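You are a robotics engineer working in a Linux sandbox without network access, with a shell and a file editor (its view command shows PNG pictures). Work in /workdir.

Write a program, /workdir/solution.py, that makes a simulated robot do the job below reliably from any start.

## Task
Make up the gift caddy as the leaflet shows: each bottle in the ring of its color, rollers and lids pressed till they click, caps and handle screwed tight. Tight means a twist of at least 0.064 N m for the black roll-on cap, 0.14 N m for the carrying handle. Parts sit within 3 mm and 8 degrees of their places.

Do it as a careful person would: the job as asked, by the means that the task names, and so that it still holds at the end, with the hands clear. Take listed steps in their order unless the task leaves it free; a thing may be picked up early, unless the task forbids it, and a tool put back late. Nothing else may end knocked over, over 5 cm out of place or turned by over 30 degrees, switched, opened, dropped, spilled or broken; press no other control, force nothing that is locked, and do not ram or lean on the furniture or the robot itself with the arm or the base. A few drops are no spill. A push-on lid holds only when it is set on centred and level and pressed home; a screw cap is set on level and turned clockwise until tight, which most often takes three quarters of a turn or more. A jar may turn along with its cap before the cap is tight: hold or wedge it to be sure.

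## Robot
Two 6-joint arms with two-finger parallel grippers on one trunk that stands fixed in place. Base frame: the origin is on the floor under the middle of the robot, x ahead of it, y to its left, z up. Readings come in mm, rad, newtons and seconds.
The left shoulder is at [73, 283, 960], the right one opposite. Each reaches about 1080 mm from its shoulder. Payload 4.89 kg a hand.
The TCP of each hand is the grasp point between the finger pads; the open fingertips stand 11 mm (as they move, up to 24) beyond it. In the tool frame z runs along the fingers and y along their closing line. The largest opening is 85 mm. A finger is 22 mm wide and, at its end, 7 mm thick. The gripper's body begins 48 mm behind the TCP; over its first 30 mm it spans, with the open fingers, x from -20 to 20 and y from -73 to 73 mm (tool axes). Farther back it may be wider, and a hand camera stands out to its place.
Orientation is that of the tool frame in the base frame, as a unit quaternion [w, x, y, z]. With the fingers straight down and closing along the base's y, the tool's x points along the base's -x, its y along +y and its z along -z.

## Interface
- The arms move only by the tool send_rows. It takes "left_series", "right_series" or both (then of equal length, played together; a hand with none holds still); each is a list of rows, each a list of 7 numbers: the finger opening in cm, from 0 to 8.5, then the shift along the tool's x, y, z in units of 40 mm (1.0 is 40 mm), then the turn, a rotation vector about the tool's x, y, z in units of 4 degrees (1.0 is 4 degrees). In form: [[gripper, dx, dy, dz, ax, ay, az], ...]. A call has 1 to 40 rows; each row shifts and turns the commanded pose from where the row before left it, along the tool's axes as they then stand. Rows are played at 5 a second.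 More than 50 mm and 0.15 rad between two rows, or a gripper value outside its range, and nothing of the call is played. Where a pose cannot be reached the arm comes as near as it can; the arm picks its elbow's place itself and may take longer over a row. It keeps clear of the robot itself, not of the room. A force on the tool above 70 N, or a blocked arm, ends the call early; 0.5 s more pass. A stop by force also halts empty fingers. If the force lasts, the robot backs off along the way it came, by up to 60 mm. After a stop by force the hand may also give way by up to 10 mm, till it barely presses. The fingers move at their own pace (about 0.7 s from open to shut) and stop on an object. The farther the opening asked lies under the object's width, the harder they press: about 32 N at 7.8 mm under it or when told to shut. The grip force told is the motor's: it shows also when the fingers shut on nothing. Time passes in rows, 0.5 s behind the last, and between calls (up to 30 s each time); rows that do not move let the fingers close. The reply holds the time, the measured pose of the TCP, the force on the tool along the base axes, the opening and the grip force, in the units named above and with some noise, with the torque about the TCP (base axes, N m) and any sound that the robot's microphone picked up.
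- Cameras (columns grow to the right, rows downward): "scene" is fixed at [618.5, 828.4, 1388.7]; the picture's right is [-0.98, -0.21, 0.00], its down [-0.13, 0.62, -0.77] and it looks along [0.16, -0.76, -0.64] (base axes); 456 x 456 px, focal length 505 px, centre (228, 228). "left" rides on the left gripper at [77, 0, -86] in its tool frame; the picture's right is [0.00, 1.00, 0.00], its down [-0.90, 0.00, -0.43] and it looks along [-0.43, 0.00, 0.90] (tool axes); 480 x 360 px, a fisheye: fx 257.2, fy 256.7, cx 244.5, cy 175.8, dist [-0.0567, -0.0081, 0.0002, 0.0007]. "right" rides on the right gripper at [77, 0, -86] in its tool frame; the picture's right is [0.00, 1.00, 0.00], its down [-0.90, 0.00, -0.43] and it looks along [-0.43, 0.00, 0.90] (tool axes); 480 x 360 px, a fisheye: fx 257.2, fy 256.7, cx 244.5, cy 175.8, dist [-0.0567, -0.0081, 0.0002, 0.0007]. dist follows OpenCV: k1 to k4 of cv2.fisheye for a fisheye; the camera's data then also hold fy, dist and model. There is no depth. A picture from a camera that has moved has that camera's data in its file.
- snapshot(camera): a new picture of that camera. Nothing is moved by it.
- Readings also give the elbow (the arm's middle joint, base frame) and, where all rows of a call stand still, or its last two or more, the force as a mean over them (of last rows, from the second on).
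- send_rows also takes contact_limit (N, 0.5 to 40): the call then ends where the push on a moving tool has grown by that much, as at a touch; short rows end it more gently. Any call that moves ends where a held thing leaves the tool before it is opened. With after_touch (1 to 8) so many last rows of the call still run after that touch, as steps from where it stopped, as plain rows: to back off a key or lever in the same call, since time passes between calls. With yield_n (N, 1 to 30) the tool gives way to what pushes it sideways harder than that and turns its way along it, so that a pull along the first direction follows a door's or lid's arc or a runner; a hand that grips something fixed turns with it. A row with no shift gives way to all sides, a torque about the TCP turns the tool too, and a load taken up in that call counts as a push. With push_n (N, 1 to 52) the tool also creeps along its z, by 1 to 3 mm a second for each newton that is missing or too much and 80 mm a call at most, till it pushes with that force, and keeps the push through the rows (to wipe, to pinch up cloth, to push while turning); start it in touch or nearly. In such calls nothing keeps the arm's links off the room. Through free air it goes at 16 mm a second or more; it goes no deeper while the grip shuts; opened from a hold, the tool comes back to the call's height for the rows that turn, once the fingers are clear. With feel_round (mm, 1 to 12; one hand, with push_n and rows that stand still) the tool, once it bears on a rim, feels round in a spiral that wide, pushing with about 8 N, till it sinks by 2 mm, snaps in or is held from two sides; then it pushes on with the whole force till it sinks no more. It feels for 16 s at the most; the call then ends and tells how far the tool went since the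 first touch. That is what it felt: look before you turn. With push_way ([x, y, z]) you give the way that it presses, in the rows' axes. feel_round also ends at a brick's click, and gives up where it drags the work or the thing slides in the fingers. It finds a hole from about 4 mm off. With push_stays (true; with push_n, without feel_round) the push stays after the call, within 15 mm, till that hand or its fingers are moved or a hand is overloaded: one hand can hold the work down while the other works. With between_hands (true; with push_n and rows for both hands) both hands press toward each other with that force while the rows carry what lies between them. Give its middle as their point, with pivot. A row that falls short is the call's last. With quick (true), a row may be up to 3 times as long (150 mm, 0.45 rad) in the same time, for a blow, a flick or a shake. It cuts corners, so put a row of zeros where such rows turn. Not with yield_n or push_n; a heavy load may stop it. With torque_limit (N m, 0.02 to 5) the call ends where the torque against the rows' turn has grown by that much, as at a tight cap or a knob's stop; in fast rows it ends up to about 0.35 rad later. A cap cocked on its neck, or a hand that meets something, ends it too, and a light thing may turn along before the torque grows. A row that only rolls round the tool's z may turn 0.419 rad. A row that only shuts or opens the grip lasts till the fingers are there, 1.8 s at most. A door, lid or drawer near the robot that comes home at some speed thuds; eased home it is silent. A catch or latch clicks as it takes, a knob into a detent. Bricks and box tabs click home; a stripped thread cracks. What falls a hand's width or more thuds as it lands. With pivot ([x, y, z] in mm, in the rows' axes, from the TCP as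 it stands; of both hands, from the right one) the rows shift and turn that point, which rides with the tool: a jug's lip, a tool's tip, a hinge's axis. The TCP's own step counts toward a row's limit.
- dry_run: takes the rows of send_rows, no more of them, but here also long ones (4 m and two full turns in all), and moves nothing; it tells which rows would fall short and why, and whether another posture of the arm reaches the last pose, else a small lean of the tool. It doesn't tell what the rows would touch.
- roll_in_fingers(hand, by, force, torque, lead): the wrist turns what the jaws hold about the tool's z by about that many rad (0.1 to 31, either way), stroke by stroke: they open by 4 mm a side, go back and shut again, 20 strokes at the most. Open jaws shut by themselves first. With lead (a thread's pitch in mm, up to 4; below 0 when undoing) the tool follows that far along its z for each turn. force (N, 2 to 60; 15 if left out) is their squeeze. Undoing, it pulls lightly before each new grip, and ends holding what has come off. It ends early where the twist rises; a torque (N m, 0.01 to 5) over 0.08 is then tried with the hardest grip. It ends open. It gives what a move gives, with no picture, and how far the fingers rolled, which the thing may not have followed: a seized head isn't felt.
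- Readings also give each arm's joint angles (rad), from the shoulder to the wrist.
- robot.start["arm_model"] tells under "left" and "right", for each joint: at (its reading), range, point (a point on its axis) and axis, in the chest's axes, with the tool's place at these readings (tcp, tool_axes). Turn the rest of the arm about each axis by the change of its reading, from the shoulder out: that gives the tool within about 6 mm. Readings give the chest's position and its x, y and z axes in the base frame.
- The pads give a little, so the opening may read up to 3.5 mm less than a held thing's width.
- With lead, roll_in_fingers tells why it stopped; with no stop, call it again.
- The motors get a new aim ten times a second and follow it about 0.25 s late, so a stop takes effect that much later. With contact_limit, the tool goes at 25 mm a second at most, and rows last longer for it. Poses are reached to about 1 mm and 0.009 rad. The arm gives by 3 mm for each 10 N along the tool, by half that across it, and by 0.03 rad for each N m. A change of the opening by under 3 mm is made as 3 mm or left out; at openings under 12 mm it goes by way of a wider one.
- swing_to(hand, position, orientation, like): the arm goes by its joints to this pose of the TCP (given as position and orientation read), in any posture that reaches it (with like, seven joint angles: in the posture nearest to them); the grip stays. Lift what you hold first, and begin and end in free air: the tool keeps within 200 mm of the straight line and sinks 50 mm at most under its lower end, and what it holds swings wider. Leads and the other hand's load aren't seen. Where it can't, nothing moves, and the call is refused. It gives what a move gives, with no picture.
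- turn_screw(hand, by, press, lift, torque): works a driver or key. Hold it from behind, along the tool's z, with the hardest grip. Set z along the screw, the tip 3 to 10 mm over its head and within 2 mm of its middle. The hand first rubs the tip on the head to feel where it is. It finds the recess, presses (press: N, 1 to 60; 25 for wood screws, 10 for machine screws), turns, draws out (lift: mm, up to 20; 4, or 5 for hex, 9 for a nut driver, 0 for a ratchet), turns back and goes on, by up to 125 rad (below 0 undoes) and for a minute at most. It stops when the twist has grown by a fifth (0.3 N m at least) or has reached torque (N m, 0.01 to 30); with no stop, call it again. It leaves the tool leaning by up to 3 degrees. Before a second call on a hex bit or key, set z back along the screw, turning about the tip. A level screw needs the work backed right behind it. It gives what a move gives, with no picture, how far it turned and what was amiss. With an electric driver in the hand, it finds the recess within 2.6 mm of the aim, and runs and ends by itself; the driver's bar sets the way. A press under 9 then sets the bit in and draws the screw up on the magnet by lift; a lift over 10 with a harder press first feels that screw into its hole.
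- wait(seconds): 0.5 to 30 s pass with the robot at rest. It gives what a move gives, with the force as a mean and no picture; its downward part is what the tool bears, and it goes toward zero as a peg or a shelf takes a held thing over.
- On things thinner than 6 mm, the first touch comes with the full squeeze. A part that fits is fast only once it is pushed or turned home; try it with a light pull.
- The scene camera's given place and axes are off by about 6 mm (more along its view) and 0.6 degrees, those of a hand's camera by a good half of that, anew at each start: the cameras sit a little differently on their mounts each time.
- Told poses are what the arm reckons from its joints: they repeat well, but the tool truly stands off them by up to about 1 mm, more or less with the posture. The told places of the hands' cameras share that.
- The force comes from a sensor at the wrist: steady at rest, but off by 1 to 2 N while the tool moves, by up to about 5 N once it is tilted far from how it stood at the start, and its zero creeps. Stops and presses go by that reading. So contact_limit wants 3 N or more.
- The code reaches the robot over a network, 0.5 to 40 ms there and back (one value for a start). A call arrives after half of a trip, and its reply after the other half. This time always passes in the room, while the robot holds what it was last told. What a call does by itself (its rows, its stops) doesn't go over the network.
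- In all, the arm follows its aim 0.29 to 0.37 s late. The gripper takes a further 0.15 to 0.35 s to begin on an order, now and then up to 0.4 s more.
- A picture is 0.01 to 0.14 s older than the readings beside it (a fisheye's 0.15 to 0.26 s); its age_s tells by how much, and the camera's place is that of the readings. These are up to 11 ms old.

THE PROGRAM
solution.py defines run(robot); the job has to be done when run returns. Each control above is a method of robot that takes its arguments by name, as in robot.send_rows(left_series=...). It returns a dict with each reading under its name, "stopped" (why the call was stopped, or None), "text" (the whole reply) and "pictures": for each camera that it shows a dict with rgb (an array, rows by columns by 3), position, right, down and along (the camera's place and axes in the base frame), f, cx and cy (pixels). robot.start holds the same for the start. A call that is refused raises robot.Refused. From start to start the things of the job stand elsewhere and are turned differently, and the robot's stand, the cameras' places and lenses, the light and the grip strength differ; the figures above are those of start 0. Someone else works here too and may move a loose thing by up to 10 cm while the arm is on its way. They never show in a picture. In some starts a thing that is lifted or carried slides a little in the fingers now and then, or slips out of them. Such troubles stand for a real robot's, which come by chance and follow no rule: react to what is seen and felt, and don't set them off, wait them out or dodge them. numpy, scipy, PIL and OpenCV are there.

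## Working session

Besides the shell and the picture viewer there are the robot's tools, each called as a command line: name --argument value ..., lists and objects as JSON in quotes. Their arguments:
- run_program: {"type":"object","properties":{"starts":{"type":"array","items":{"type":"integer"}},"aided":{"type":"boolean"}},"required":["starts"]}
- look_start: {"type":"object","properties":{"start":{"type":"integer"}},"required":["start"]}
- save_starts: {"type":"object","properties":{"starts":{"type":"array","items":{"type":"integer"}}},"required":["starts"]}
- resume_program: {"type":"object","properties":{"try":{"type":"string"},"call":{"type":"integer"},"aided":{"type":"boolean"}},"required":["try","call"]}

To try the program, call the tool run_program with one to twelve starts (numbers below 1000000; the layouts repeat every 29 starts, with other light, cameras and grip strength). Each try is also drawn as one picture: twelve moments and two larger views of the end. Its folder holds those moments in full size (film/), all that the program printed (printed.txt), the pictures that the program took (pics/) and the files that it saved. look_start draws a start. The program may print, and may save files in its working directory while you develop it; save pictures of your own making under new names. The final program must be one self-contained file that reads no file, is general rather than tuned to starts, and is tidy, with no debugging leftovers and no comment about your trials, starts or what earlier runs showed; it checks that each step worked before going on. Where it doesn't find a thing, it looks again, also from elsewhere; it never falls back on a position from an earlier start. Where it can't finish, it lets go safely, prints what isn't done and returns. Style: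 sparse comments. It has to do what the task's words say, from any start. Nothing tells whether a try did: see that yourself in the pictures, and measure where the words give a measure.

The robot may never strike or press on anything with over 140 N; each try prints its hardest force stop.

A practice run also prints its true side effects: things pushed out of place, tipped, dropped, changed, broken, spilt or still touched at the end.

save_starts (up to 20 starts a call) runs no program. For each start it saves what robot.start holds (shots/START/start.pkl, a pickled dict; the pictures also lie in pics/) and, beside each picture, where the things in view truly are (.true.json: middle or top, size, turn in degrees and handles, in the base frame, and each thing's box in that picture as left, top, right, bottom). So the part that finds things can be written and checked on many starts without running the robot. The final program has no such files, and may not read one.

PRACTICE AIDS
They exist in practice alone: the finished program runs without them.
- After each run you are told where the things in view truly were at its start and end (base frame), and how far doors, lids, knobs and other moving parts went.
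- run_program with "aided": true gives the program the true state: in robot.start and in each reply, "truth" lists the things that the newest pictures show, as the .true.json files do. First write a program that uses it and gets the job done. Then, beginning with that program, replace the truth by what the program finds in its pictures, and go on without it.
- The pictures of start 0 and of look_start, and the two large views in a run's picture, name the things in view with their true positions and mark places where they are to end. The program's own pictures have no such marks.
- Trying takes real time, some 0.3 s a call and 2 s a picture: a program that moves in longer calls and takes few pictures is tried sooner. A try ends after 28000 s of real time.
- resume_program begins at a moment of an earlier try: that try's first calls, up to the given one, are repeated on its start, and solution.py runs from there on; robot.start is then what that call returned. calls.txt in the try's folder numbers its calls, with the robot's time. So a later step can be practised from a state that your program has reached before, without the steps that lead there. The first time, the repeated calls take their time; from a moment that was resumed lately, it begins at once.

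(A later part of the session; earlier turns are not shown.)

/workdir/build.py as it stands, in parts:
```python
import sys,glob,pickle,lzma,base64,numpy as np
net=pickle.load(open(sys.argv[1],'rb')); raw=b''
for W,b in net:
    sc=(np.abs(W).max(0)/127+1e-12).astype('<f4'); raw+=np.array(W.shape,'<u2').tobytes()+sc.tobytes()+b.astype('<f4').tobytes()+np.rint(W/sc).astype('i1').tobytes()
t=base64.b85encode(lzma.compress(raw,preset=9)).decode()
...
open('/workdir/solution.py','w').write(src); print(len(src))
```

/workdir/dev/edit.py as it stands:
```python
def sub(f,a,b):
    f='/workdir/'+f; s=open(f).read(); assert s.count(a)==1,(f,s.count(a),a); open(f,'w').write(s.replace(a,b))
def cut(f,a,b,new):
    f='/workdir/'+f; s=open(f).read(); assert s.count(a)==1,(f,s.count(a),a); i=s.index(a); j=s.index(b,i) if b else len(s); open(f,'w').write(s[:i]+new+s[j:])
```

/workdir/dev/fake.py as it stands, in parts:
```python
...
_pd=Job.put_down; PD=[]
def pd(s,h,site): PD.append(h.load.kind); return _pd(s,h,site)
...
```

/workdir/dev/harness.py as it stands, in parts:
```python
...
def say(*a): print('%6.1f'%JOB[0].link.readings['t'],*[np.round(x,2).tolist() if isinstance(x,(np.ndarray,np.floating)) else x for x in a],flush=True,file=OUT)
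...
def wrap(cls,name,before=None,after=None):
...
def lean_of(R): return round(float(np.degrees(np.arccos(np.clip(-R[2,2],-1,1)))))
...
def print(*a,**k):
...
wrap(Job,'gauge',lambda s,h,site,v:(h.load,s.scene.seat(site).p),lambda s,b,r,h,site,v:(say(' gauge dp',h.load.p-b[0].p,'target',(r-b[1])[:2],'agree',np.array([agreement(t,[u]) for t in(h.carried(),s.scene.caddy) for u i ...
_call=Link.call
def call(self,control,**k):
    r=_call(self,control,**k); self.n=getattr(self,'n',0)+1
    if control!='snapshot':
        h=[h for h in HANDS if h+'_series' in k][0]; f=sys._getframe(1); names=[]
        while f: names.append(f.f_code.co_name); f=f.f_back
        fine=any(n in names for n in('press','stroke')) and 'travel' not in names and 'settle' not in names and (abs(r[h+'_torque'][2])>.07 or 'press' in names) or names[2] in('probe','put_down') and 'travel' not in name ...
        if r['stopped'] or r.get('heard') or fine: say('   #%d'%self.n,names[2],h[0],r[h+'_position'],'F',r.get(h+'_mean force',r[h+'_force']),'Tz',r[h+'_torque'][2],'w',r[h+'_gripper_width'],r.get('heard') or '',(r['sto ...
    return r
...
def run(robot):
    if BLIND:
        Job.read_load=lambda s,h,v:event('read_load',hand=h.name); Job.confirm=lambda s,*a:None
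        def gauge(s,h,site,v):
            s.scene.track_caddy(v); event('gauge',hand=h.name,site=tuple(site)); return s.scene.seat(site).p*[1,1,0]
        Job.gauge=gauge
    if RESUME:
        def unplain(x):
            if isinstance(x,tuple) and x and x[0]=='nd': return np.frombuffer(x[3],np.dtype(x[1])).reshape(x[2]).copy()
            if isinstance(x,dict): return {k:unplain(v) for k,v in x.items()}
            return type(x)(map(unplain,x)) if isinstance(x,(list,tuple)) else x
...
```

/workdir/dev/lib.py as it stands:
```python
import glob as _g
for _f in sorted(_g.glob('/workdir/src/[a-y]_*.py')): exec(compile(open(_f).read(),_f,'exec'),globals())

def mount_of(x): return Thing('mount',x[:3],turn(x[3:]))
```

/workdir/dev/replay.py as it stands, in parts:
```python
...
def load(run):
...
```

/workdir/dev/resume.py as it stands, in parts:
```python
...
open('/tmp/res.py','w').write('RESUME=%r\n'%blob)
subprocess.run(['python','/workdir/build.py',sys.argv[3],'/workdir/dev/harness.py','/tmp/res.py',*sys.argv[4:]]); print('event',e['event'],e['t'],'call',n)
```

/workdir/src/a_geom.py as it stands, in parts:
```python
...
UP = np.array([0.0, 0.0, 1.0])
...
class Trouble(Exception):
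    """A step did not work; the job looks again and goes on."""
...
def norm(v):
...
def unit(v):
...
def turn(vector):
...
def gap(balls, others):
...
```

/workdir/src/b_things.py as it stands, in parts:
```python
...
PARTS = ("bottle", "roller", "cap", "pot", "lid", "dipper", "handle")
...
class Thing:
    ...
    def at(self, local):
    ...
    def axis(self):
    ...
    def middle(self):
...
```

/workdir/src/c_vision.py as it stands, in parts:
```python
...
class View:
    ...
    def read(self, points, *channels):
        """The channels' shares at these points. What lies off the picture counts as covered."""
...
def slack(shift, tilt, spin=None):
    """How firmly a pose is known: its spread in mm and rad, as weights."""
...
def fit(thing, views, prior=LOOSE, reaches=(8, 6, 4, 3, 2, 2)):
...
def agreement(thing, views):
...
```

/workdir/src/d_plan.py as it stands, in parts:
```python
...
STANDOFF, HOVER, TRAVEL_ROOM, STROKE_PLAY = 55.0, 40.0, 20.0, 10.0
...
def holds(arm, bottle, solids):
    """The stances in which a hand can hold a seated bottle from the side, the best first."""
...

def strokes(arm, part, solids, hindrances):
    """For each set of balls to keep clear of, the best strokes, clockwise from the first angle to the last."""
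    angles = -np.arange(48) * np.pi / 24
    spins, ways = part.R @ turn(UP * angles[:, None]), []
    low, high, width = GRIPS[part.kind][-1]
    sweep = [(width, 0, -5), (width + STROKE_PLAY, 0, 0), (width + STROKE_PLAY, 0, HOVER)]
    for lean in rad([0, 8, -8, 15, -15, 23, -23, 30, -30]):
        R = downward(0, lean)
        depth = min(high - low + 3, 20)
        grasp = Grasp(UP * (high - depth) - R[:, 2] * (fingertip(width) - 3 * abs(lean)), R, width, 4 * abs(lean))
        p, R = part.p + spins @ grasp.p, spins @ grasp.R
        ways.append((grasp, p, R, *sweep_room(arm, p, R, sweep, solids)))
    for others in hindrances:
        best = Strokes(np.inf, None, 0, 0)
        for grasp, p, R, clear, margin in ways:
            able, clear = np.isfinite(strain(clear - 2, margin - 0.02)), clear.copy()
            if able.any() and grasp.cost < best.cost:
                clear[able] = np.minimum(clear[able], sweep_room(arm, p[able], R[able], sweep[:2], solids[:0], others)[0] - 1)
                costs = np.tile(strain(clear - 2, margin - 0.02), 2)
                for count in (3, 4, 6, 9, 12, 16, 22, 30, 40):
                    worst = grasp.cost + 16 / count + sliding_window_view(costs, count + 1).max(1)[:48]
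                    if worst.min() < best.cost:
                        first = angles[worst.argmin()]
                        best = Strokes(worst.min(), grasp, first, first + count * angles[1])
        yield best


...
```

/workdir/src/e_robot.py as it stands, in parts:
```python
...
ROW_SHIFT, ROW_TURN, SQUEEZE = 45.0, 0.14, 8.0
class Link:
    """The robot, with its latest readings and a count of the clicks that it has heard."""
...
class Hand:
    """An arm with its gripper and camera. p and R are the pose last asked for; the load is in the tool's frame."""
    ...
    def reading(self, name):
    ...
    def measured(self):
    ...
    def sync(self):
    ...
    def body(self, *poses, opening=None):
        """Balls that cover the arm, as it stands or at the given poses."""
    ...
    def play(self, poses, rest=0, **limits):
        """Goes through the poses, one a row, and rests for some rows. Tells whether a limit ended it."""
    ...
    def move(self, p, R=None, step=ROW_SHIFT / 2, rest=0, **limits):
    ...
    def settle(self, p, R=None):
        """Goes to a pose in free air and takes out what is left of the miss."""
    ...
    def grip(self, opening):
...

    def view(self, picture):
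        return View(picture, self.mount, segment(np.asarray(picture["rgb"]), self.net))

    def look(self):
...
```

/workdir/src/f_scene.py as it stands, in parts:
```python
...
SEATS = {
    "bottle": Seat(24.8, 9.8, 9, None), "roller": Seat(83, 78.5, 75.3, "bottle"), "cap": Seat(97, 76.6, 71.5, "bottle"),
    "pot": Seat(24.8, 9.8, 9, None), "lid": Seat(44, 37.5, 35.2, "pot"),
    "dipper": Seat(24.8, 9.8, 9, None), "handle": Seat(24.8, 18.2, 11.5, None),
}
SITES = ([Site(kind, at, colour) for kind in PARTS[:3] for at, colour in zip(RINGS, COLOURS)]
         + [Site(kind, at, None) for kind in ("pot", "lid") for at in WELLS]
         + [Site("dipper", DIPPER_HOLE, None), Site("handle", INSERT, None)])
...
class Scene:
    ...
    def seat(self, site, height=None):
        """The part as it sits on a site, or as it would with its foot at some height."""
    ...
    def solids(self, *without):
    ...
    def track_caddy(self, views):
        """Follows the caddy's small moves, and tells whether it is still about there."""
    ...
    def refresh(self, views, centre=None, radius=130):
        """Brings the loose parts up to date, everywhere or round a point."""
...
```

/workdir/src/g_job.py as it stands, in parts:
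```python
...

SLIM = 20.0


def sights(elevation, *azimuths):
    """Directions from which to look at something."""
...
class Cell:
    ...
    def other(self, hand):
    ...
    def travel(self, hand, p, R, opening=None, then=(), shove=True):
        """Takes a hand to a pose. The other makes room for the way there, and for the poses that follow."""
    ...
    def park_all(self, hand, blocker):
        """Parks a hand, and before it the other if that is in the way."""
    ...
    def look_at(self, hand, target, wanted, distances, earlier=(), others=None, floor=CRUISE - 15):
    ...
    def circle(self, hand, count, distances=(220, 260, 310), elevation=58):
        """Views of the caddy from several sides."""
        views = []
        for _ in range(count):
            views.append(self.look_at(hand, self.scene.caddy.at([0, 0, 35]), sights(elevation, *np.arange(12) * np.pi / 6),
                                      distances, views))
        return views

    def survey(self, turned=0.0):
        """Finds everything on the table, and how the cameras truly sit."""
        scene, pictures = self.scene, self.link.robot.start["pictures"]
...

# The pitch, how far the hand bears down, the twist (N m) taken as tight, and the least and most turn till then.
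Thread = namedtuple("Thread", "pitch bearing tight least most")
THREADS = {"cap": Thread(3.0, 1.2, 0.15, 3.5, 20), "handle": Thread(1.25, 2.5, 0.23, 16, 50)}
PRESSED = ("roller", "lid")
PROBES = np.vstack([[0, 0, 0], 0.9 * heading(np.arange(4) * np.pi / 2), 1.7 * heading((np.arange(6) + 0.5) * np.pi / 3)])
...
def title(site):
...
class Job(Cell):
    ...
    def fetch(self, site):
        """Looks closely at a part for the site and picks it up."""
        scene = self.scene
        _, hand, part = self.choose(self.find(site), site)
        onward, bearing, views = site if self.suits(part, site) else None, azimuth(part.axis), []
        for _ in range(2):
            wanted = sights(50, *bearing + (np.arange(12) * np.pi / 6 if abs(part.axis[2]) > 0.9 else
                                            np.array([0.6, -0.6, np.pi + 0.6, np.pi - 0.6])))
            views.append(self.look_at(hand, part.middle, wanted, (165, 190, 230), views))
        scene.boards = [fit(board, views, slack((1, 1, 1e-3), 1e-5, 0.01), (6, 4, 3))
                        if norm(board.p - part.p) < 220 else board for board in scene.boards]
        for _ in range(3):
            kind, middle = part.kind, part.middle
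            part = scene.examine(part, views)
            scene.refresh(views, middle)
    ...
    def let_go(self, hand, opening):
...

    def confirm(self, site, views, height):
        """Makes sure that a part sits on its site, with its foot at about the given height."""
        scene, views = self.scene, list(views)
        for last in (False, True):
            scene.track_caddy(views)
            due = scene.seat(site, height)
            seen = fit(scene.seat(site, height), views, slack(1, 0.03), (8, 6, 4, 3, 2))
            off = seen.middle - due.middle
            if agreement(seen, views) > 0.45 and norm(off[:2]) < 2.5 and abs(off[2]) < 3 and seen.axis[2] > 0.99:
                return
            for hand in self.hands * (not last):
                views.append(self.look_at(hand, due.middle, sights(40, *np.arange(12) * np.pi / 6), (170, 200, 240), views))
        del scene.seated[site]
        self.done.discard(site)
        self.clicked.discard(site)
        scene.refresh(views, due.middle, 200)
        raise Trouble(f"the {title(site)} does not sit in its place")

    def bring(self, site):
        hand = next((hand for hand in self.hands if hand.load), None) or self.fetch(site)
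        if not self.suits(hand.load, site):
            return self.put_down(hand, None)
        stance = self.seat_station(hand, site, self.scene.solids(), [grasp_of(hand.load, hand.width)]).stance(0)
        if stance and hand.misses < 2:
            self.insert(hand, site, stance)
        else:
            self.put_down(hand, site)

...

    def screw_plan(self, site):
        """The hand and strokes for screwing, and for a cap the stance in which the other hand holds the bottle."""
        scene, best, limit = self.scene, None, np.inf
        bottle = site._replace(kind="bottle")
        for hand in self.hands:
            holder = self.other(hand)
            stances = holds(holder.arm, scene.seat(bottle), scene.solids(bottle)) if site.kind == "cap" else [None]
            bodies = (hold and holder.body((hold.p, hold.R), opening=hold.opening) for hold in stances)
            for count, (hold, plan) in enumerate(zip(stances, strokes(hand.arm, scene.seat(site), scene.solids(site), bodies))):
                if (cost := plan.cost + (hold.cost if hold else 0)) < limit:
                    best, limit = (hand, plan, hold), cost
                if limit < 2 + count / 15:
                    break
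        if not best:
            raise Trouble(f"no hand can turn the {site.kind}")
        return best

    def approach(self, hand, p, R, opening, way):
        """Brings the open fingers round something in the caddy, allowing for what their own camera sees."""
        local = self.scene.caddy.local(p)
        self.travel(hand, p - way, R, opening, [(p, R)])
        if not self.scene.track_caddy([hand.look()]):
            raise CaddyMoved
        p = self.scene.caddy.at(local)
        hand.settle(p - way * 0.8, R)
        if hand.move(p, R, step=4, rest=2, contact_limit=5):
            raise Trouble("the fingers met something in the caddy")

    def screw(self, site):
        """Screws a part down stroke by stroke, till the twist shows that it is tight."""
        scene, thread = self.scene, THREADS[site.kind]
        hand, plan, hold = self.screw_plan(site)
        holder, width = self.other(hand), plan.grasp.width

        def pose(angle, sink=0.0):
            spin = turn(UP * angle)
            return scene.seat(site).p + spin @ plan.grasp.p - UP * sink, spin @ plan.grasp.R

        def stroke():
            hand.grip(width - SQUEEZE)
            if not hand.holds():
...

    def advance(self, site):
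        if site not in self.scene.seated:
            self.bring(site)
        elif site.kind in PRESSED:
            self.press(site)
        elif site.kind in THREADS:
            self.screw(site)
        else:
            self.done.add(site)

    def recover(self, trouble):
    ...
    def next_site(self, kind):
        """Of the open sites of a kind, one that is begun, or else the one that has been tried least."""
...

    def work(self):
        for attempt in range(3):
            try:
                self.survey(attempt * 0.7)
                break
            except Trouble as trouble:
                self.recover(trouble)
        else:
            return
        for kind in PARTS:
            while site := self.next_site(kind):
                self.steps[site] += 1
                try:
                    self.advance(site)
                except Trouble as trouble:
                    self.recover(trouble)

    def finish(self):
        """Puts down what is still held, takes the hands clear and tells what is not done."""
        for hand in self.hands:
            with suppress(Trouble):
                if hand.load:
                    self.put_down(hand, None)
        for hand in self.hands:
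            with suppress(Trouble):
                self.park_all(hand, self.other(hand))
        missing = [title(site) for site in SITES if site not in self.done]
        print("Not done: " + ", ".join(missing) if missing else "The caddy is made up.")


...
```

```bash
cd /workdir/dev && export OPENBLAS_NUM_THREADS=1 && python - <<'E'
from edit import *
s=open('/workdir/src/g_job.py').read()
i=s.index('    def screw_plan('); j=s.index('    def advance(')
s=s[:i]+'''    def screw_plan(self, site):
        """The hand and strokes for screwing, and for a cap the stance in which the other hand holds the bottle."""
        scene, best, limit = self.scene, None, np.inf
        bottle = site._replace(kind="bottle")
        for hand in self.hands:
            holder = self.other(hand)
            stances = holds(holder.arm, scene.seat(bottle), scene.solids(bottle)) if site.kind == "cap" else []
            bodies = itertools.chain([None], (holder.body((hold.p, hold.R), opening=hold.opening) for hold in stances))
            plans = strokes(hand.arm, scene.seat(site), scene.solids(site), bodies)
            for count, (hold, plan) in enumerate(zip([None, *stances], plans)):
                if (cost := plan.cost + (hold.cost if hold else 12 * (site.kind == "cap"))) < limit:
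                    best, limit = (hand, plan, hold), cost
                if limit < 2 + count / 15 or not (hold or plan.grasp):
                    break
        if not best:
            raise Trouble(f"no hand can turn the {site.kind}")
        return best

    def approach(self, hand, p, R, opening, way):
        """Brings the open fingers round something in the caddy, allowing for what their own camera sees."""
        local = self.scene.caddy.local(p)
        self.travel(hand, p - way, R, opening, [(p, R)])
        if not self.scene.track_caddy([hand.look()]):
            raise CaddyMoved
        p = self.scene.caddy.at(local)
        hand.settle(p - way * 0.8, R)
        if hand.move(p, R, step=4, rest=2, contact_limit=5):
            raise Trouble("the fingers met something in the caddy")

    def stroke(self, hand, site, plan, thread, rows):
        """Grips, turns till the stroke ends or the twist rises, and lets go. Returns the turn, and whether it rose."""
        part, angle, firm = self.scene.seat(site), plan.first, False
        inward, zero = unit((self.scene.caddy.p - part.p) * [1, 1, 0]), hand.wrench()

        def rose():
            return self.turned[site] + plan.first - angle > thread.unheeded and hand.twist(part.p, zero) > thread.tight

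        hand.grip(plan.grasp.width - SQUEEZE)
        if not hand.holds():
            raise Trouble(f"the fingers missed the {site.kind}")
        while angle > plan.last + 0.01 and not firm:
            early = self.turned[site] + plan.first - angle < thread.least
            angles = np.maximum(angle - np.arange(1, 7 if early else rows + 1) * np.pi / 24, plan.last)
            sinks = thread.bearing + (plan.first - angles) * thread.pitch / (2 * np.pi)
            hand.play([spun(plan.grasp, part.p + thread.wedge * inward - UP * sink, at) for at, sink in zip(angles, sinks)])
            angle = angles[-1]
            if rose():
                hand.play([(hand.p, hand.R)])
                firm = rose()
        if thread.wedge:
            hand.move(*spun(plan.grasp, part.p - UP * sinks[-1], angle))
        hand.grip(plan.grasp.width + STROKE_PLAY)
        return plan.first - angle, firm

    def tighten(self, hand, site, plan, thread):
        """Strokes on till the twist rises right at the start of one; late in a stroke it may only be binding."""
        firm, seated = False, self.scene.seated[site]
        while self.turned[site] < thread.most:
            swept, firm = self.stroke(hand, site, plan, thread, 1 if firm else 2)
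            self.turned[site] += swept
            if firm and swept < thread.prompt:
                return True
            seated[2] = max(seated[2] - swept * thread.pitch / (2 * np.pi), SEATS[site.kind].home)
            way = [spun(plan.grasp, self.scene.seat(site).p, angle)
                   for angle in np.linspace(plan.first - swept, plan.first, 2 + int(swept / 0.3))]
            hand.play(way, quick=True)
            hand.sync()
            hand.settle(*way[-1])
        self.turned[site] = thread.most / 2
        return False

    def screw(self, site):
        """Screws a part down till it is tight. A bottle is held by the other hand, or else wedged in its ring."""
        scene = self.scene
        hand, plan, hold = self.screw_plan(site)
        holder, opening = self.other(hand), plan.grasp.width + STROKE_PLAY
        way = [spun(plan.grasp, scene.seat(site).p, angle) for angle in np.linspace(plan.first, plan.last, 12)]
        try:
            if hold:
                self.approach(holder, hold.p, hold.R, hold.opening, hold.R[:, 2] * STANDOFF)
                holder.busy = True
                holder.grip(hold.opening - STROKE_PLAY - SQUEEZE)
                if not holder.holds():
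                    raise Trouble("the fingers missed the bottle")
            elif gap(hand.body(*way), holder.body()) < TRAVEL_ROOM:
                self.park_all(holder, hand)
            self.approach(hand, *spun(plan.grasp, scene.seat(site).p, plan.first), opening, -UP * HOVER)
            tight = self.tighten(hand, site, plan, WEDGED_CAP if site.kind == "cap" and not hold else THREADS[site.kind])
        finally:
            for each, width in ((hand, opening), (holder, hold and hold.opening)):
                if width and each.holds():
                    each.grip(width)
            holder.busy = False
        hand.move(hand.p + UP * HOVER, step=10, rest=2)
        hand.sync()
        if hold:
            self.let_go(holder, hold.opening)
        else:
            self.look_at(holder, scene.seat(site).middle, sights(30, *AROUND), (190, 230), others=hand.body())
        views = [hand.look(), holder.look()]
        height = self.confirm(site, views, SEATS[site.kind].home + 2, 5)
        if not tight or height > SEATS[site.kind].home + 1.8:
            raise Trouble(f"the {site.kind} is not screwed home")
        scene.seated[site][2] = SEATS[site.kind].home
        self.done.add(site)

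'''+s[j:]
open('/workdir/src/g_job.py','w').write(s)
sub('src/g_job.py','''# The pitch, how far the hand bears down, the twist (N m) taken as tight, and the least and most turn till then.
Thread = namedtuple("Thread", "pitch bearing tight least most")
THREADS = {"cap": Thread(3.0, 1.2, 0.15, 3.5, 20), "handle": Thread(1.25, 2.5, 0.23, 16, 50)}
''','''# The pitch; how far the hand bears down and aside; the twist (N m) taken as tight, and how promptly in a stroke it
# must come; the turn that goes by unheeded, and the least and most turn till tight.
Thread = namedtuple("Thread", "pitch bearing wedge tight prompt unheeded least most")
THREADS = {"cap": Thread(3.0, 1.2, 0, 0.16, 0.45, 0, 3.5, 20), "handle": Thread(1.25, 2.5, 0, 0.23, 0.55, 0, 16, 50)}
WEDGED_CAP = Thread(3.0, 6.0, 5.5, 0.14, 0.9, 13, 13, 24)
''')
cut('src/g_job.py','    def confirm(','    def bring(','''    def confirm(self, site, views, height, play=3.0):
        """Makes sure that a part sits on its site with its foot at about some height, and returns the height seen."""
        scene, views = self.scene, list(views)
        for last in (False, True):
            scene.track_caddy(views)
            due = scene.seat(site, height)
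            seen = fit(scene.seat(site, height), views, slack((1, 1, 2), 0.03), (8, 6, 4, 3, 2))
            off = seen.middle - due.middle
            if agreement(seen, views) > 0.45 and norm(off[:2]) < 2.5 and abs(off[2]) < play and seen.axis[2] > 0.99:
                return height + off[2]
            for hand in self.hands * (not last):
                with suppress(Trouble):
                    views.append(self.look_at(hand, due.middle, sights(40, *AROUND), (170, 200, 240), views))
        del scene.seated[site]
        self.done.discard(site)
        self.clicked.discard(site)
        scene.refresh(views, due.middle, 200)
        raise Trouble(f"the {title(site)} does not sit in its place")

''')
s=open('/workdir/src/g_job.py').read(); s=s.replace('*np.arange(12) * np.pi / 6)','*AROUND)').replace('SLIM = 20.0\n','SLIM = 20.0\nAROUND = np.arange(12) * np.pi / 6\n').replace('(np.arange(12) * np.pi / 6 if','(AROUND if'); open('/workdir/src/g_job.py','w').write(s)
sub('src/g_job.py','''        for _ in range(count):
            views.append(self.look_at(hand, self.scene.caddy.at([0, 0, 35]), sights(elevation, *AROUND),
                                      distances, views))
        return views
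''','''        for _ in range(count):
            with suppress(Trouble):
                views.append(self.look_at(hand, self.scene.caddy.at([0, 0, 35]), sights(elevation, *AROUND), distances, views))
        if not views:
            raise Trouble("the caddy cannot be looked at")
        return views
''')
cut('src/g_job.py','    def work(','    def finish(','''    def attempt(self, step, *arguments):
        try:
            step(*arguments)
            return True
        except (Trouble, np.linalg.LinAlgError) as trouble:
            self.recover(trouble)
            return False

    def audit(self):
        """Looks at the finished parts once more. What no longer sits in its place is open again."""
        views = [view for hand in self.hands for view in self.circle(hand, 2, (230, 270, 310), 40)]
        if not self.scene.track_caddy(views):
            raise CaddyMoved
        for site in SITES:
            if site in self.done and site.kind in ("cap", "lid", "dipper", "handle"):
                self.attempt(self.confirm, site, views, SEATS[site.kind].home)

    def assemble(self):
        for kind in PARTS:
            while site := self.next_site(kind):
                self.steps[site] += 1
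                self.attempt(self.advance, site)

    def work(self):
        if any(self.attempt(self.survey, turned) for turned in (0, 0.7, 1.4)):
            self.assemble()
            any(self.attempt(self.audit) for _ in range(2))
            self.assemble()

''')
sub('src/e_robot.py','''    def view(self''','''    def wrench(self):
        return np.array([self.reading("force"), self.reading("torque")])

    def twist(self, point, zero):
        """The torque about the vertical through a point, beyond an earlier wrench."""
        force, torque = self.wrench() - zero
        return (torque + np.cross(self.measured()[0] - point, force) / 1000)[2]

    def view(self''')
sub('src/d_plan.py','''def strokes(''','''def spun(grasp, foot, angle):
    """The tool's pose for a grasp on an upright part, turned about its axis."""
    spin = turn(UP * angle)
    return foot + spin @ grasp.p, spin @ grasp.R


def strokes(''')
sub('dev/harness.py',"fine=any(n in names for n in('press','stroke')) and 'travel' not in names and 'settle' not in names and (abs(r[h+'_torque'][2])>.07 or 'press' in names) or","fine=names[2]=='press' and 'travel' not in names or")
sub('dev/harness.py',"_call=Link.call","""TW=[]
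wrap(Hand,'twist',None,lambda s,b,r,*a:TW.append('%.0f'%(100*r)))
wrap(Job,'stroke',lambda *a:TW.clear(),lambda s,b,r,h,site,*a:say('  stroke %.1f+%.2f'%(s.turned[site],r[0]),'FIRM' if r[1] else '',' '.join(TW),'z %.1f'%h.measured()[0][2]))
wrap(Job,'screw_plan',None,lambda s,b,r,site:say(' screw',r[0].name,'lean',lean_of(r[1].grasp.R),'stroke %.1f'%(r[1].first-r[1].last),'hold',r[2] and lean_of(r[2].R)))
def conf(s,site,views,height,*a):
    seen=fit(s.scene.seat(site,height),views,slack((1,1,2),.03),(8,6,4,3,2)); say(' confirm',site.kind,seen.middle-s.scene.seat(site,height).middle,'tilt %.1f'%np.degrees(np.arccos(min(1,seen.axis[2]))),'agree %.2f'%agreement(seen,views))
wrap(Job,'confirm',conf)
_call=Link.call""")
sub('dev/harness.py',"Job.confirm=lambda s,*a:None","Job.confirm=lambda s,site,*a:SEATS[site.kind].home")
E
cat m2.log m3.log | grep -v -e Warn -e astype | cut -c1-230; cat fake.py
```

```text
024_start89 186 pictures; shift rms [0.22 0.27 0.37] off 15 held b0.46 b0.44 b0.38 b0.44 r0.58 r0.22 r0.53 r0.30 r0.37 c0.54 c0.58 c0.60 c0.09 c0.63 c0.44 p0.62 p0.72 p0.47 l0.64 l0.59 l0.54 d0.49 h0.45
63s
024_start91 190 pictures; shift rms [0.17 0.26 0.32] off 0 held b0.48 b0.44 b0.46 b0.60 b0.42 r0.58 r0.52 r0.55 r0.53 c0.41 c0.66 c0.66 c0.61 p0.66 p0.60 p0.61 l0.61 l0.58 l0.49 d0.47 h0.44
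67s
024_start92 190 pictures; shift rms [0.2  0.23 0.37] off 6 held b0.22 b0.12 b0.20 b0.09 b0.18 b0.40 b0.29 b0.31 b0.33 b0.19 b0.04 b0.20 b0.17 b0.19 b0.34 b0.28 b0.34 b0.34 b0.34 b0.19 b0.08 b0.09 b0.16 b0.08 b0.32 b0.32 b0.34 b0.3
54s
024_start93 190 pictures; shift rms [0.21 0.31 0.3 ] off 0 held b0.53 b0.45 b0.50 b0.52 b0.59 b0.46 r0.33 r0.46 c0.61 c0.54 p0.47 p0.39 p0.45 l0.65 l0.43 l0.49 d0.39 h0.42 h0.42
67s
024_start94 190 pictures; shift rms [0.23 0.3  0.3 ] off 1 held b0.22 b0.42 b0.37 b0.43 b0.55 b0.41 r0.57 r0.33 r0.43 r0.40 c0.61 c0.59 c0.56 c0.67 p0.64 p0.63 p0.56 l0.59 l0.55 l0.47 d0.41 h0.48 h0.44
69s
024_start95 190 pictures; shift rms [0.22 0.25 0.39] off 0 held b0.50 b0.54 b0.47 b0.50 b0.52 r0.53 r0.44 r0.26 r0.36 r0.29 r0.38 c0.62 c0.56 c0.61 c0.48 p0.62 p0.59 p0.54 l0.60 l0.66 l0.61 d0.71 h0.51 h0.51
64s
024_start96 190 pictures; shift rms [0.22 0.36 0.42] off 0 held b0.47 b0.38 b0.49 b0.44 r0.39 r0.37 r0.34 r0.43 r0.36 c0.70 c0.63 c0.55 c0.56 p0.55 p0.57 p0.55 l0.59 l0.61 l0.59 d0.46 h0.45
65s
024_start97 190 pictures; shift rms [0.26 0.28 0.41] off 4 held b0.32 b0.44 b0.49 b0.48 b0.50 b0.32 r0.35 r0.37 r0.29 r0.28 r0.40 c0.58 c0.53 c0.61 c0.61 p0.58 p0.54 p0.51 l0.52 l0.61 l0.52 d0.67 h0.54 h0.47
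66s
024_start98 190 pictures; shift rms [0.24 0.28 0.39] off 7 held b0.48 b0.35 b0.53 b0.47 b0.54 b0.56 b0.55 r0.47 r0.54 r0.34 r0.47 c0.68 c0.74 c0.61 p0.58 p0.61 p0.49 l0.51 l0.56 l0.59 d0.31 h0.57 h0.40 h0.33 h0.46 h0.36 h0.42
72s
024_start100 190 pictures; shift rms [0.33 0.29 0.42] off 0 held b0.44 b0.21 b0.26 b0.31 r0.32 r0.20 r0.18 r0.42 r0.45 c0.66 c0.49 c0.53 c0.64 p0.41 p0.50 p0.51 l0.52 l0.48 l0.59 d0.69 h0.60 h0.41
66s
# kinematic dry run of the whole job on the clean layouts
import os,sys,time,pickle,traceback,lib
from lib import *
from label import TSIZE
from replay import START
class Fake:
    class Refused(Exception): pass
    def __init__(s):
        s.start=dict(START); s.st={k:v for k,v in START.items() if k!='pictures'}; s.n=0; s.t=0; s.held={h:0 for h in HANDS}; s.f=0
    def send_rows(s,left_series=None,right_series=None,**k):
        h='left' if left_series else 'right'; rows=left_series or right_series; assert len(rows)<=40
        p=np.array(s.st[h+'_position']); R=Rotation.from_quat(s.st[h+'_orientation'],scalar_first=True).as_matrix()
        names=[f.name for f in traceback.extract_stack()]
        for r in rows:
            q=3 if k.get('quick') else 1
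            assert norm(np.array(r[1:4]))*40<=50*q and norm(np.array(r[4:]))*rad(4)<=.15*q,(r,names)
            p=p+R@np.array(r[1:4])*40; R=R@turn(np.array(r[4:])*rad(4))
        w=rows[-1][0]*10; hand=JOB.hands[h=='right']
        m=hand.arm.joints(p,R)[1]
        if m<-.02: print('   margin',round(float(m),2),h,names[-6:-1])
        if 'grip' in names: s.held[h]=w+8 if w<s.st[h+'_gripper_width']-4 and not s.held[h] else 0
        heard=''
        if names[-5]=='press' and len(rows)<=5: s.f+=5; heard='snap'*(s.f==15); p=np.array(s.st[h+'_position'])-UP*(s.f<15)*2; hand.p=p
        else: s.f=0
        s.st.update({h+'_position':p,h+'_orientation':Rotation.from_matrix(R).as_quat(scalar_first=True),h+'_gripper_width':s.held[h] or w,h+'_grasp_force':35*bool(s.held[h]),h+'_mean force':[0,0,s.f],
          h+'_torque':[0,0,.3*('stroke' in names and 'grip' not in names and max(v for k,v in JOB.turned.items() if k not in JOB.done and k.kind in THREADS)>1)],'stopped':None,'heard':heard})
        s.n+=1; s.t+=len(rows)*.2+.5; return s.st
lib.WEIGHTS=''; lib.unpack=lambda t:None
class V:
    def __init__(s,h): s.eye=h.p+h.R@CAMERA_AT
Hand.look=lambda s:V(s)
lib.fit=lambda t,*a,**k:t; lib.support=lambda *a:(10,10); lib.rested=lambda t,v:t
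Scene.refresh=lambda *a:None; Scene.examine=lambda s,p,v:p; Scene.track_caddy=lambda *a:True
Job.read_load=lambda *a:None; Job.confirm=lambda *a:None; Job.gauge=lambda s,h,site,v:s.scene.seat(site).p*[1,1,0]
def setup(start):
    global JOB
    F=pickle.load(open(f'/workdir/dev/fits/{start}.pkl','rb')); T=[Thing(*a) for a in F['things']]; tb=F['table']
    JOB=j=Job(Fake()); s=j.scene
    def survey(turned=0):
        list(j.sweep()); s.caddy=[t for t in T if t.kind=='caddy'][0]; [j.circle(h,3) for h in j.hands[::-1]]
        s.boards=[t for t in T if 'board' in t.kind]; s.leaflet=[t for t in T if t.kind=='leaflet'][0]; s.loose={t:1. for t in T if t.kind in PARTS}
        s.bounds=np.hstack([TRUNK,box((tb[0]-5,-1500,0),(1500,1500,TABLE)),box((-500,-1500,0),(1500,tb[1]+10,2500)),box((-500,-1500,0),(tb[0]+25,tb[1]+40,2500))])
        x,y=GRID[...,0],GRID[...,1]; s.bare=(x>tb[0])&(y>tb[1])&(y<tb[1]+TSIZE[1])&~((x>tb[0]+270)&(y<tb[1]+200))
    j.survey=survey; return j
_pd=Job.put_down; PD=[]
def pd(s,h,site): PD.append(h.load.kind); return _pd(s,h,site)
Job.put_down=pd
_rc=Job.recover; TR=[]
def rc(s,t): TR.append((title(CUR[0]),str(t),[f.name for f in traceback.extract_tb(t.__traceback__)][2:])); [s.withdraw(h) for h in s.hands]
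Job.recover=rc
_ad=Job.advance; CUR=[None]
def ad(s,site): CUR[0]=site; return _ad(s,site)
Job.advance=ad
_dt=lib.detour; DT=[]
def dt(*a):
    r=_dt(*a); DT.append(bool(r))
    if os.environ.get('V'): print([f.name for f in traceback.extract_stack()][3:-2],r and len(r),a[0].round(1),a[1].round(1))
    return r
lib.detour=dt
if __name__=='__main__':
    for st in sys.argv[1:]:
        t=time.time(); PD.clear(); TR.clear(); DT.clear(); j=setup(int(st)); j.work(); j.finish()
        print(st,'calls',j.link.robot.n,'sim %.0f cpu %.0f'%(j.link.robot.t,time.time()-t),'layovers',PD,'detours',sum(DT),len(DT)-sum(DT),flush=True)
        for k,c in Counter(map(str,TR)).items(): print('    ',c,k)
```

```bash
cd /workdir/dev && export OPENBLAS_NUM_THREADS=1 && tail -3 t2.log; (nohup python train.py net3.pkl 1500 0.005 net2.pkl ../ds/a:0.8 ../ds/b > t3.log 2>&1 &); python - <<'E'
from edit import *
sub('dev/fake.py',"Job.confirm=lambda *a:None","Job.confirm=lambda s,site,*a:SEATS[site.kind].home")
sub('dev/fake.py',"'stopped':None,","h+'_force':[0,0,0],'stopped':None,")
sub('dev/fake.py',"max(v for k,v in JOB.turned.items() if k not in JOB.done and k.kind in THREADS)>1)]","JOB.turned[CUR[0]]>(1 if CUR[0].kind=='handle' or any(h.busy for h in JOB.hands) else 13))]")
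sub('dev/fake.py',"def pd(s,h,site): PD.append(h.load.kind); return _pd(s,h,site)","""def pd(s,h,site):
    PD.append(h.load.kind[0]); _pd(s,h,site)
    if os.environ.get('V'): t=list(s.scene.loose)[-1]; print('put',h.name,t.kind,t.colour,t.middle.round(),t.axis.round(1))
_sp=Job.screw_plan; SP=[]
def sp(s,site): r=_sp(s,site); SP.append('%.1f%s'%(r[1].first-r[1].last,'W'*(not r[2] and site.kind=='cap'))); return r
Job.screw_plan=sp""")
sub('dev/fake.py',"'layovers',PD,","'layovers',''.join(PD),'strokes',*SP,")
sub('dev/fake.py',"PD.clear();","PD.clear(); SP.clear();")
E
V=1 timeout 500 python fake.py 73 2>&1 | cut -c1-200 | head -50
```

```text
25617 0.80 84 121 70 57 44 214 108 67 10 126 32 105 47 34 40 76 51 83 82
28370 0.90 78 116 64 53 39 192 102 62 10 121 30 95 43 31 38 68 45 72 72
30737 72 110 59 49 37 171 91 57 9 115 28 88 40 29 36 62 42 67 69
put left bottle lavender [680. -50. 753.] [ 0.7 -0.7  0. ]
put left bottle citrus [680.  30. 753.] [ 0.7 -0.7  0. ]
put left roller None [730. 390. 748.] [0. 1. 0.]
put left cap None [800. 190. 766.] [0. 0. 1.]
put left roller None [650. 380. 748.] [-1.  0.  0.]
['attempt', 'ad', 'advance', 'bring', 'fetch', 'look_at', 'travel'] 3 [0.6 1.1 1.1 3.2 2.  0.3] [ 0.   0.8  1.3  2.3  1.5 -0.3]
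The caddy is made up.
73 calls 788 sim 1513 cpu 69 layovers bbrcr strokes 1.2 2.1W 1.6 1.6 5.2 detours 1 0
```

```bash
cd /workdir/runs && for r in 89 90 91 93 94 95 96 97 98 100; do echo "== $r: $(grep TROUBLE 024_start$r/log.txt | cut -c16-75 | sed 's/[0-9.]\+/N/g' | sort | uniq -c | sort -rn | awk '{$1=$1};1' | tr '\n' ';')"; done; cat ../dev/t3.log
```

```text
== 89: 13 the caddy is not where it was;13 no hand can turn the cap;6 the cap is not where it was;2 the cap does not find its seat;1 the roller is not where it was;
== 90: 10 the caddy is not where it was;2 the handle does not find its seat;1 the roller is not where it was;1 the pot slipped out of the fingers;
== 91: 12 the caddy is not where it was;1 the roller is not where it was;1 the handle does not find its seat;
== 93: 28 no grasp reaches the roller;2 the roller is not where it was;1 the bottle is not where it was;
== 94: 10 the caddy is not where it was;2 the handle does not find its seat;
== 95: 26 no hand can turn the cap;9 the caddy is not where it was;2 the handle does not find its seat;2 the fingers met something on the way to the roller;1 the roller is not where it was;1 the handle is not where it was;1 the bottle slipped out of the fingers;
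== 96: 13 no hand can turn the cap;3 the roller is not where it was;
== 97: 11 the caddy is not where it was;2 the bottle does not find its seat;1 the roller slipped out of the fingers;1 the handle slipped out of the fingers;1 the bottle slipped out of the fingers;
== 98: 26 no hand can turn the cap;12 the roller has not clicked;8 the handle does not find its seat;1 the roller does not find its seat;1 the handle slipped out of the fingers;
== 100: 12 the caddy is not where it was;
2808 pictures
1 0.00 205 938 807 195 151 530 152 350 252 292 183 1180 172 255 272 195 137 113 250
```

```bash
cd /workdir/dev && export OPENBLAS_NUM_THREADS=1 && python resume.py 024_start90 793.2 net2.pkl "BLIND=True; UPTO=('cap',); Job.audit=lambda s:None"
```

```text
248327
event look 793.2 call ['452', '793.2', 's', 'send_rows']
```

resume_program --try "024_start90" --call 452 --aided true

```text
start 90: the program ran to its end; ended at 1432 s after 403 calls; force stops 0; side effects: none; picture: runs/028_start90/film.png
truly, at the start (base frame, mm): caddy block middle [775.0, 54.0, 752.0], turned 39.0 degrees; lavender roll-on bottle middle [944.0, 276.0, 777.0], turned 127.0 degrees; tea tree roll-on bottle middle [841.0, 457.0, 777.0], turned 149.0 degrees; rose roll-on bottle middle [979.0, 300.0, 753.0], turned 87.0 degrees; citrus roll-on bottle middle [886.0, 353.0, 787.0], turned -90.0 degrees; honey balm pot middle [804.0, -156.0, 767.0], turned -87.0 degrees; honey balm pot middle [808.0, -231.0, 767.0], turned -87.0 degrees; honey balm pot middle [743.0, -377.0, 757.0], turned -157.0 degrees; small honey dipper middle [885.0, -177.0, 794.0], turned -87.0 degrees; ball roller middle [765.0, 312.0, 758.0], turned -70.0 degrees; black roll-on cap middle [704.0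, 465.0, 755.0], turned 68.0 degrees; ball roller middle [727.0, 317.0, 758.0], turned -106.0 degrees; black roll-on cap middle [834.0, 354.0, 765.0], turned -44.0 degrees; ball roller middle [765.0, 401.0, 758.0], turned -73.0 degrees; black roll-on cap middle [841.0, 297.0, 765.0], turned -27.0 degrees; ball roller middle [733.0, 241.0, 765.0], turned -90.0 degrees
truly, at the end (base frame, mm): caddy block middle [775.0, 53.0, 752.0], turned 39.0 degrees; lavender roll-on bottle middle [681.0, 36.0, 786.0], turned -41.0 degrees; tea tree roll-on bottle middle [724.0, 70.0, 786.0], turned 115.0 degrees; rose roll-on bottle middle [766.0, 106.0, 786.0], turned 79.0 degrees; citrus roll-on bottle middle [810.0, 143.0, 786.0], turned -113.0 degrees; honey balm pot middle [804.0, -156.0, 767.0], turned -87.0 degrees; honey balm pot middle [808.0, -231.0, 767.0], turned -87.0 degrees; honey balm pot middle [743.0, -377.0, 757.0], turned -157.0 degrees; small honey dipper middle [885.0, -177.0, 794.0], turned -87.0 degrees; black roll-on cap middle [810.0, 143.0, 827.0], turned 150.0 degrees; black roll-on cap middle [766.0, 106.0, 827.0], turned 103.0 degrees; black roll-on cap middle [724.0, 70.0, 827.0], turned 155.0 degrees; black roll-on cap middle [681.0, 36.0, 827.0], turned 91.0 degrees; gold balm lid middle [724.0, -160.0, 756.0], turned -87.0 degrees; gold balm lid middle [728.0, -235.0, 756.0], turned -87.0 degrees; gold balm lid middle [732.0, -309.0, 756.0], turned -87.0 degrees
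Not done: pot, pot, pot, lid, lid, lid, dipper, handle
[]
```

```bash
cd /workdir && cut -c1-150 runs/028_start90/log.txt | grep -v probe; cat dev/t3.log
```

```text
 793.2 -- lavender cap (-84, 46) real 1 cpu 0
 793.2  screw left lean 23 stroke 1.6 hold 68
 824.1   stroke 0.0+1.57  9 10 z 848.9
 835.8   stroke 1.6+1.57  8 6 z 845.9
 849.2   stroke 3.1+1.57  9 12 9 9 z 847.3
 864.5   stroke 4.7+1.57  -0 5 6 4 8 6 z 846.1
 879.3   stroke 6.3+1.57  9 8 8 9 8 7 z 845.6
 895.5   stroke 7.9+1.57 FIRM 5 4 8 10 11 21 19 z 844.4
 905.4   stroke 9.4+0.13 FIRM 27 22 z 842.8
 912.9 -- green cap (-28, 46) real 170 cpu 2
 926.5 pick left cap [840.7, 296.9, 765.5] [0.0, -0.0, 1.0] lean 15 open 43.6
 937.0  got 25.6
 959.5 -- green cap (-28, 46) real 221 cpu 5
 959.5  screw right lean 8 stroke 1.6 hold 62
 992.7   stroke 0.0+1.57  1 1 z 851.1
1005.4   stroke 1.6+1.57  1 -0 z 849.6
1018.5   stroke 3.1+1.57  0 2 1 1 z 847.5
1032.8   stroke 4.7+1.57  -0 0 0 -0 -0 -2 z 848.4
1047.2   stroke 6.3+1.57  1 -1 -0 -3 -0 -1 z 846.7
1063.2   stroke 7.9+1.57 FIRM -0 -1 -1 0 2 25 26 z 846.8
1072.9   stroke 9.4+0.13 FIRM 21 21 z 845.0
1080.2 -- rose cap (28, 46) real 416 cpu 6
1091.8 pick left cap [833.6, 353.9, 765.5] [0.0, 0.0, 1.0] lean 0 open 43.6
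1102.1  got 25.9
1132.5 -- rose cap (28, 46) real 474 cpu 8
1132.5  screw right lean 0 stroke 2.1 hold 62
1165.3   stroke 0.0+2.09  1 1 -0 z 850.5
1180.3   stroke 2.1+2.09  1 3 2 1 z 849.7
1197.5   stroke 4.2+2.09  1 2 1 2 2 2 2 2 z 849.9
1215.7   stroke 6.3+2.09  1 2 -0 2 1 -0 1 -0 z 847.6
1230.5   stroke 8.4+1.31 FIRM 1 0 6 12 24 23 z 846.9
1242.3   stroke 9.7+0.26 FIRM 17 16 19 18 z 847.5
1249.8 -- citrus cap (84, 46) real 671 cpu 9
1262.8 pick left cap [703.5, 465.2, 755.5] [0.0, 0.0, 1.0] lean 0 open 43.6
1273.3  got 25.9
1303.5 -- citrus cap (84, 46) real 727 cpu 11
1303.5  screw right lean 15 stroke 1.6 hold 78
1334.2   stroke 0.0+1.57  11 14 z 848.2
1347.2   stroke 1.6+1.57  12 7 z 849.8
1360.4   stroke 3.1+1.57  13 12 12 13 z 847.2
1375.5   stroke 4.7+1.57  0 1 5 6 7 8 z 847.9
1389.2   stroke 6.3+1.57  8 10 8 12 14 13 z 844.9
1404.9   stroke 7.9+1.57 FIRM 6 7 8 7 12 20 19 z 846.5
1415.0   stroke 9.4+0.13 FIRM 27 25 z 845.0
1431.7 real 942 cpu 12
2808 pictures
1 0.00 205 938 807 195 151 530 152 350 252 292 183 1180 172 255 272 195 137 113 250
1088 0.10 174 390 291 278 185 568 463 141 105 247 106 300 131 171 184 155 114 206 290
2301 0.20 137 329 223 234 143 527 386 119 78 247 99 275 125 140 155 137 105 181 243
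3580 0.30 125 311 205 221 138 506 337 116 70 244 98 272 118 130 147 125 100 169 228
4879 0.40 119 294 194 206 124 480 340 116 66 238 93 262 115 124 138 125 102 162 209
6217 0.50 110 286 180 194 117 443 306 107 59 237 88 249 110 114 129 118 96 148 202
7434 0.60 102 283 169 183 108 443 285 102 55 229 83 237 106 108 121 115 90 143 188
8619 0.70 95 261 157 161 97 402 252 95 50 214 77 223 100 103 115 111 85 136 168
```

```bash
cd /workdir/dev && export OPENBLAS_NUM_THREADS=1 && cat > /tmp/t2.py <<'E'
_grip=Hand.grip
def grip(s,o):
    a=s.wrench(); _grip(s,o)
    if sys._getframe(1).f_code.co_name=='stroke':
        z=sys._getframe(1).f_locals['zero']; p=sys._getframe(1).f_locals['part'].p; TW.append('[g'); s.twist(p,z); TW.append('F%s]'%(s.wrench()-z)[0].round(1).tolist())
        if o>30: TW.append('Fbefore%s'%(a-z)[0].round(1).tolist())
Hand.grip=grip
def TEST(job): job.screw(SITES[8])
BLIND=True
E
python resume.py 024_start90 793.2 net2.pkl /tmp/t2.py
```

```text
248684
event look 793.2 call ['452', '793.2', 's', 'send_rows']
```

resume_program --try "024_start90" --call 452

```text
start 90: the program ran to its end; ended at 923 s after 79 calls; force stops 0; side effects: none; picture: runs/029_start90/film.png
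truly, at the start (base frame, mm): caddy block middle [775.0, 54.0, 752.0], turned 39.0 degrees; lavender roll-on bottle middle [944.0, 276.0, 777.0], turned 127.0 degrees; tea tree roll-on bottle middle [841.0, 457.0, 777.0], turned 149.0 degrees; rose roll-on bottle middle [979.0, 300.0, 753.0], turned 87.0 degrees; citrus roll-on bottle middle [886.0, 353.0, 787.0], turned -90.0 degrees; honey balm pot middle [804.0, -156.0, 767.0], turned -87.0 degrees; honey balm pot middle [808.0, -231.0, 767.0], turned -87.0 degrees; honey balm pot middle [743.0, -377.0, 757.0], turned -157.0 degrees; small honey dipper middle [885.0, -177.0, 794.0], turned -87.0 degrees; ball roller middle [765.0, 312.0, 758.0], turned -70.0 degrees; black roll-on cap middle [704.0, 465.0, 755.0], turned 68.0 degrees; ball roller middle [727.0, 317.0, 758.0], turned -106.0 degrees; black roll-on cap middle [834.0, 354.0, 765.0], turned -44.0 degrees; ball roller middle [765.0, 401.0, 758.0], turned -73.0 degrees; black roll-on cap middle [841.0, 297.0, 765.0], turned -27.0 degrees; ball roller middle [733.0, 241.0, 765.0], turned -90.0 degrees
truly, at the end (base frame, mm): caddy block middle [775.0, 54.0, 752.0], turned 39.0 degrees; lavender roll-on bottle middle [680.0, 36.0, 786.0], turned -48.0 degrees; tea tree roll-on bottle middle [726.0, 72.0, 786.0], turned 114.0 degrees; rose roll-on bottle middle [768.0, 108.0, 786.0], turned 87.0 degrees; citrus roll-on bottle middle [811.0, 142.0, 786.0], turned -107.0 degrees; honey balm pot middle [804.0, -156.0, 767.0], turned -87.0 degrees; honey balm pot middle [808.0, -231.0, 767.0], turned -87.0 degrees; honey balm pot middle [743.0, -377.0, 757.0], turned -157.0 degrees; small honey dipper middle [885.0, -177.0, 794.0], turned -87.0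 degrees; ball roller middle [726.0, 72.0, 826.0], turned 159.0 degrees; black roll-on cap middle [704.0, 465.0, 755.0], turned 68.0 degrees; ball roller middle [811.0, 142.0, 826.0], turned -172.0 degrees; black roll-on cap middle [834.0, 354.0, 765.0], turned -44.0 degrees; ball roller middle [768.0, 108.0, 826.0], turned -136.0 degrees; black roll-on cap middle [841.0, 297.0, 765.0], turned -27.0 degrees; black roll-on cap middle [680.0, 36.0, 827.0], turned 85.0 degrees
Not done: green cap, rose cap, citrus cap, pot, pot, pot, lid, lid, lid, dipper, handle
[]
```

```bash
cd /workdir && cut -c1-190 runs/029_start90/log.txt | grep -v probe; tail -3 dev/t3.log
```

```text
 793.2  screw left lean 23 stroke 1.6 hold 68
 823.7   stroke 0.0+1.57  [g 0 F[0.3, 0.7, 0.3]] 6 10 [g 1 F[2.0, -0.9, -0.6]] Fbefore[0.4, -1.6, 2.6] z 846.9
 836.3   stroke 1.6+1.57  [g 1 F[-0.1, -0.3, 0.5]] 5 8 [g 4 F[1.4, -0.5, -0.6]] Fbefore[0.7, -5.0, 3.6] z 847.7
 849.8   stroke 3.1+1.57  [g 1 F[0.0, 0.2, -0.2]] 10 12 9 8 [g 8 F[1.0, -0.3, -0.9]] Fbefore[-1.1, -2.3, 2.0] z 846.4
 864.8   stroke 4.7+1.57  [g 1 F[-0.1, 0.2, 0.2]] 3 7 5 4 8 9 [g 8 F[1.7, -0.6, -0.8]] Fbefore[-0.2, -1.4, 2.7] z 845.5
 879.6   stroke 6.3+1.57  [g -0 F[1.0, -0.6, 0.0]] 6 7 6 10 6 6 [g 6 F[1.7, -0.4, -0.8]] Fbefore[2.8, -1.1, 2.3] z 843.9
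 894.9   stroke 7.9+1.57  [g 0 F[0.1, 0.2, -0.1]] 7 8 9 11 15 15 [g 8 F[1.6, -0.8, -0.9]] Fbefore[1.0, -1.6, 2.9] z 844.9
 905.3   stroke 9.4+0.26 FIRM [g 4 F[-0.3, 0.0, 3.0]] 28 28 [g 4 F[-0.1, 0.3, -0.2]] Fbefore[-1.0, -0.2, 4.5] z 844.3
 923.2 real 182 cpu 3
7434 0.60 102 283 169 183 108 443 285 102 55 229 83 237 106 108 121 115 90 143 188
8619 0.70 95 261 157 161 97 402 252 95 50 214 77 223 100 103 115 111 85 136 168
9787 0.80 88 240 139 159 86 361 226 89 45 210 73 208 95 93 108 102 79 126 158
```

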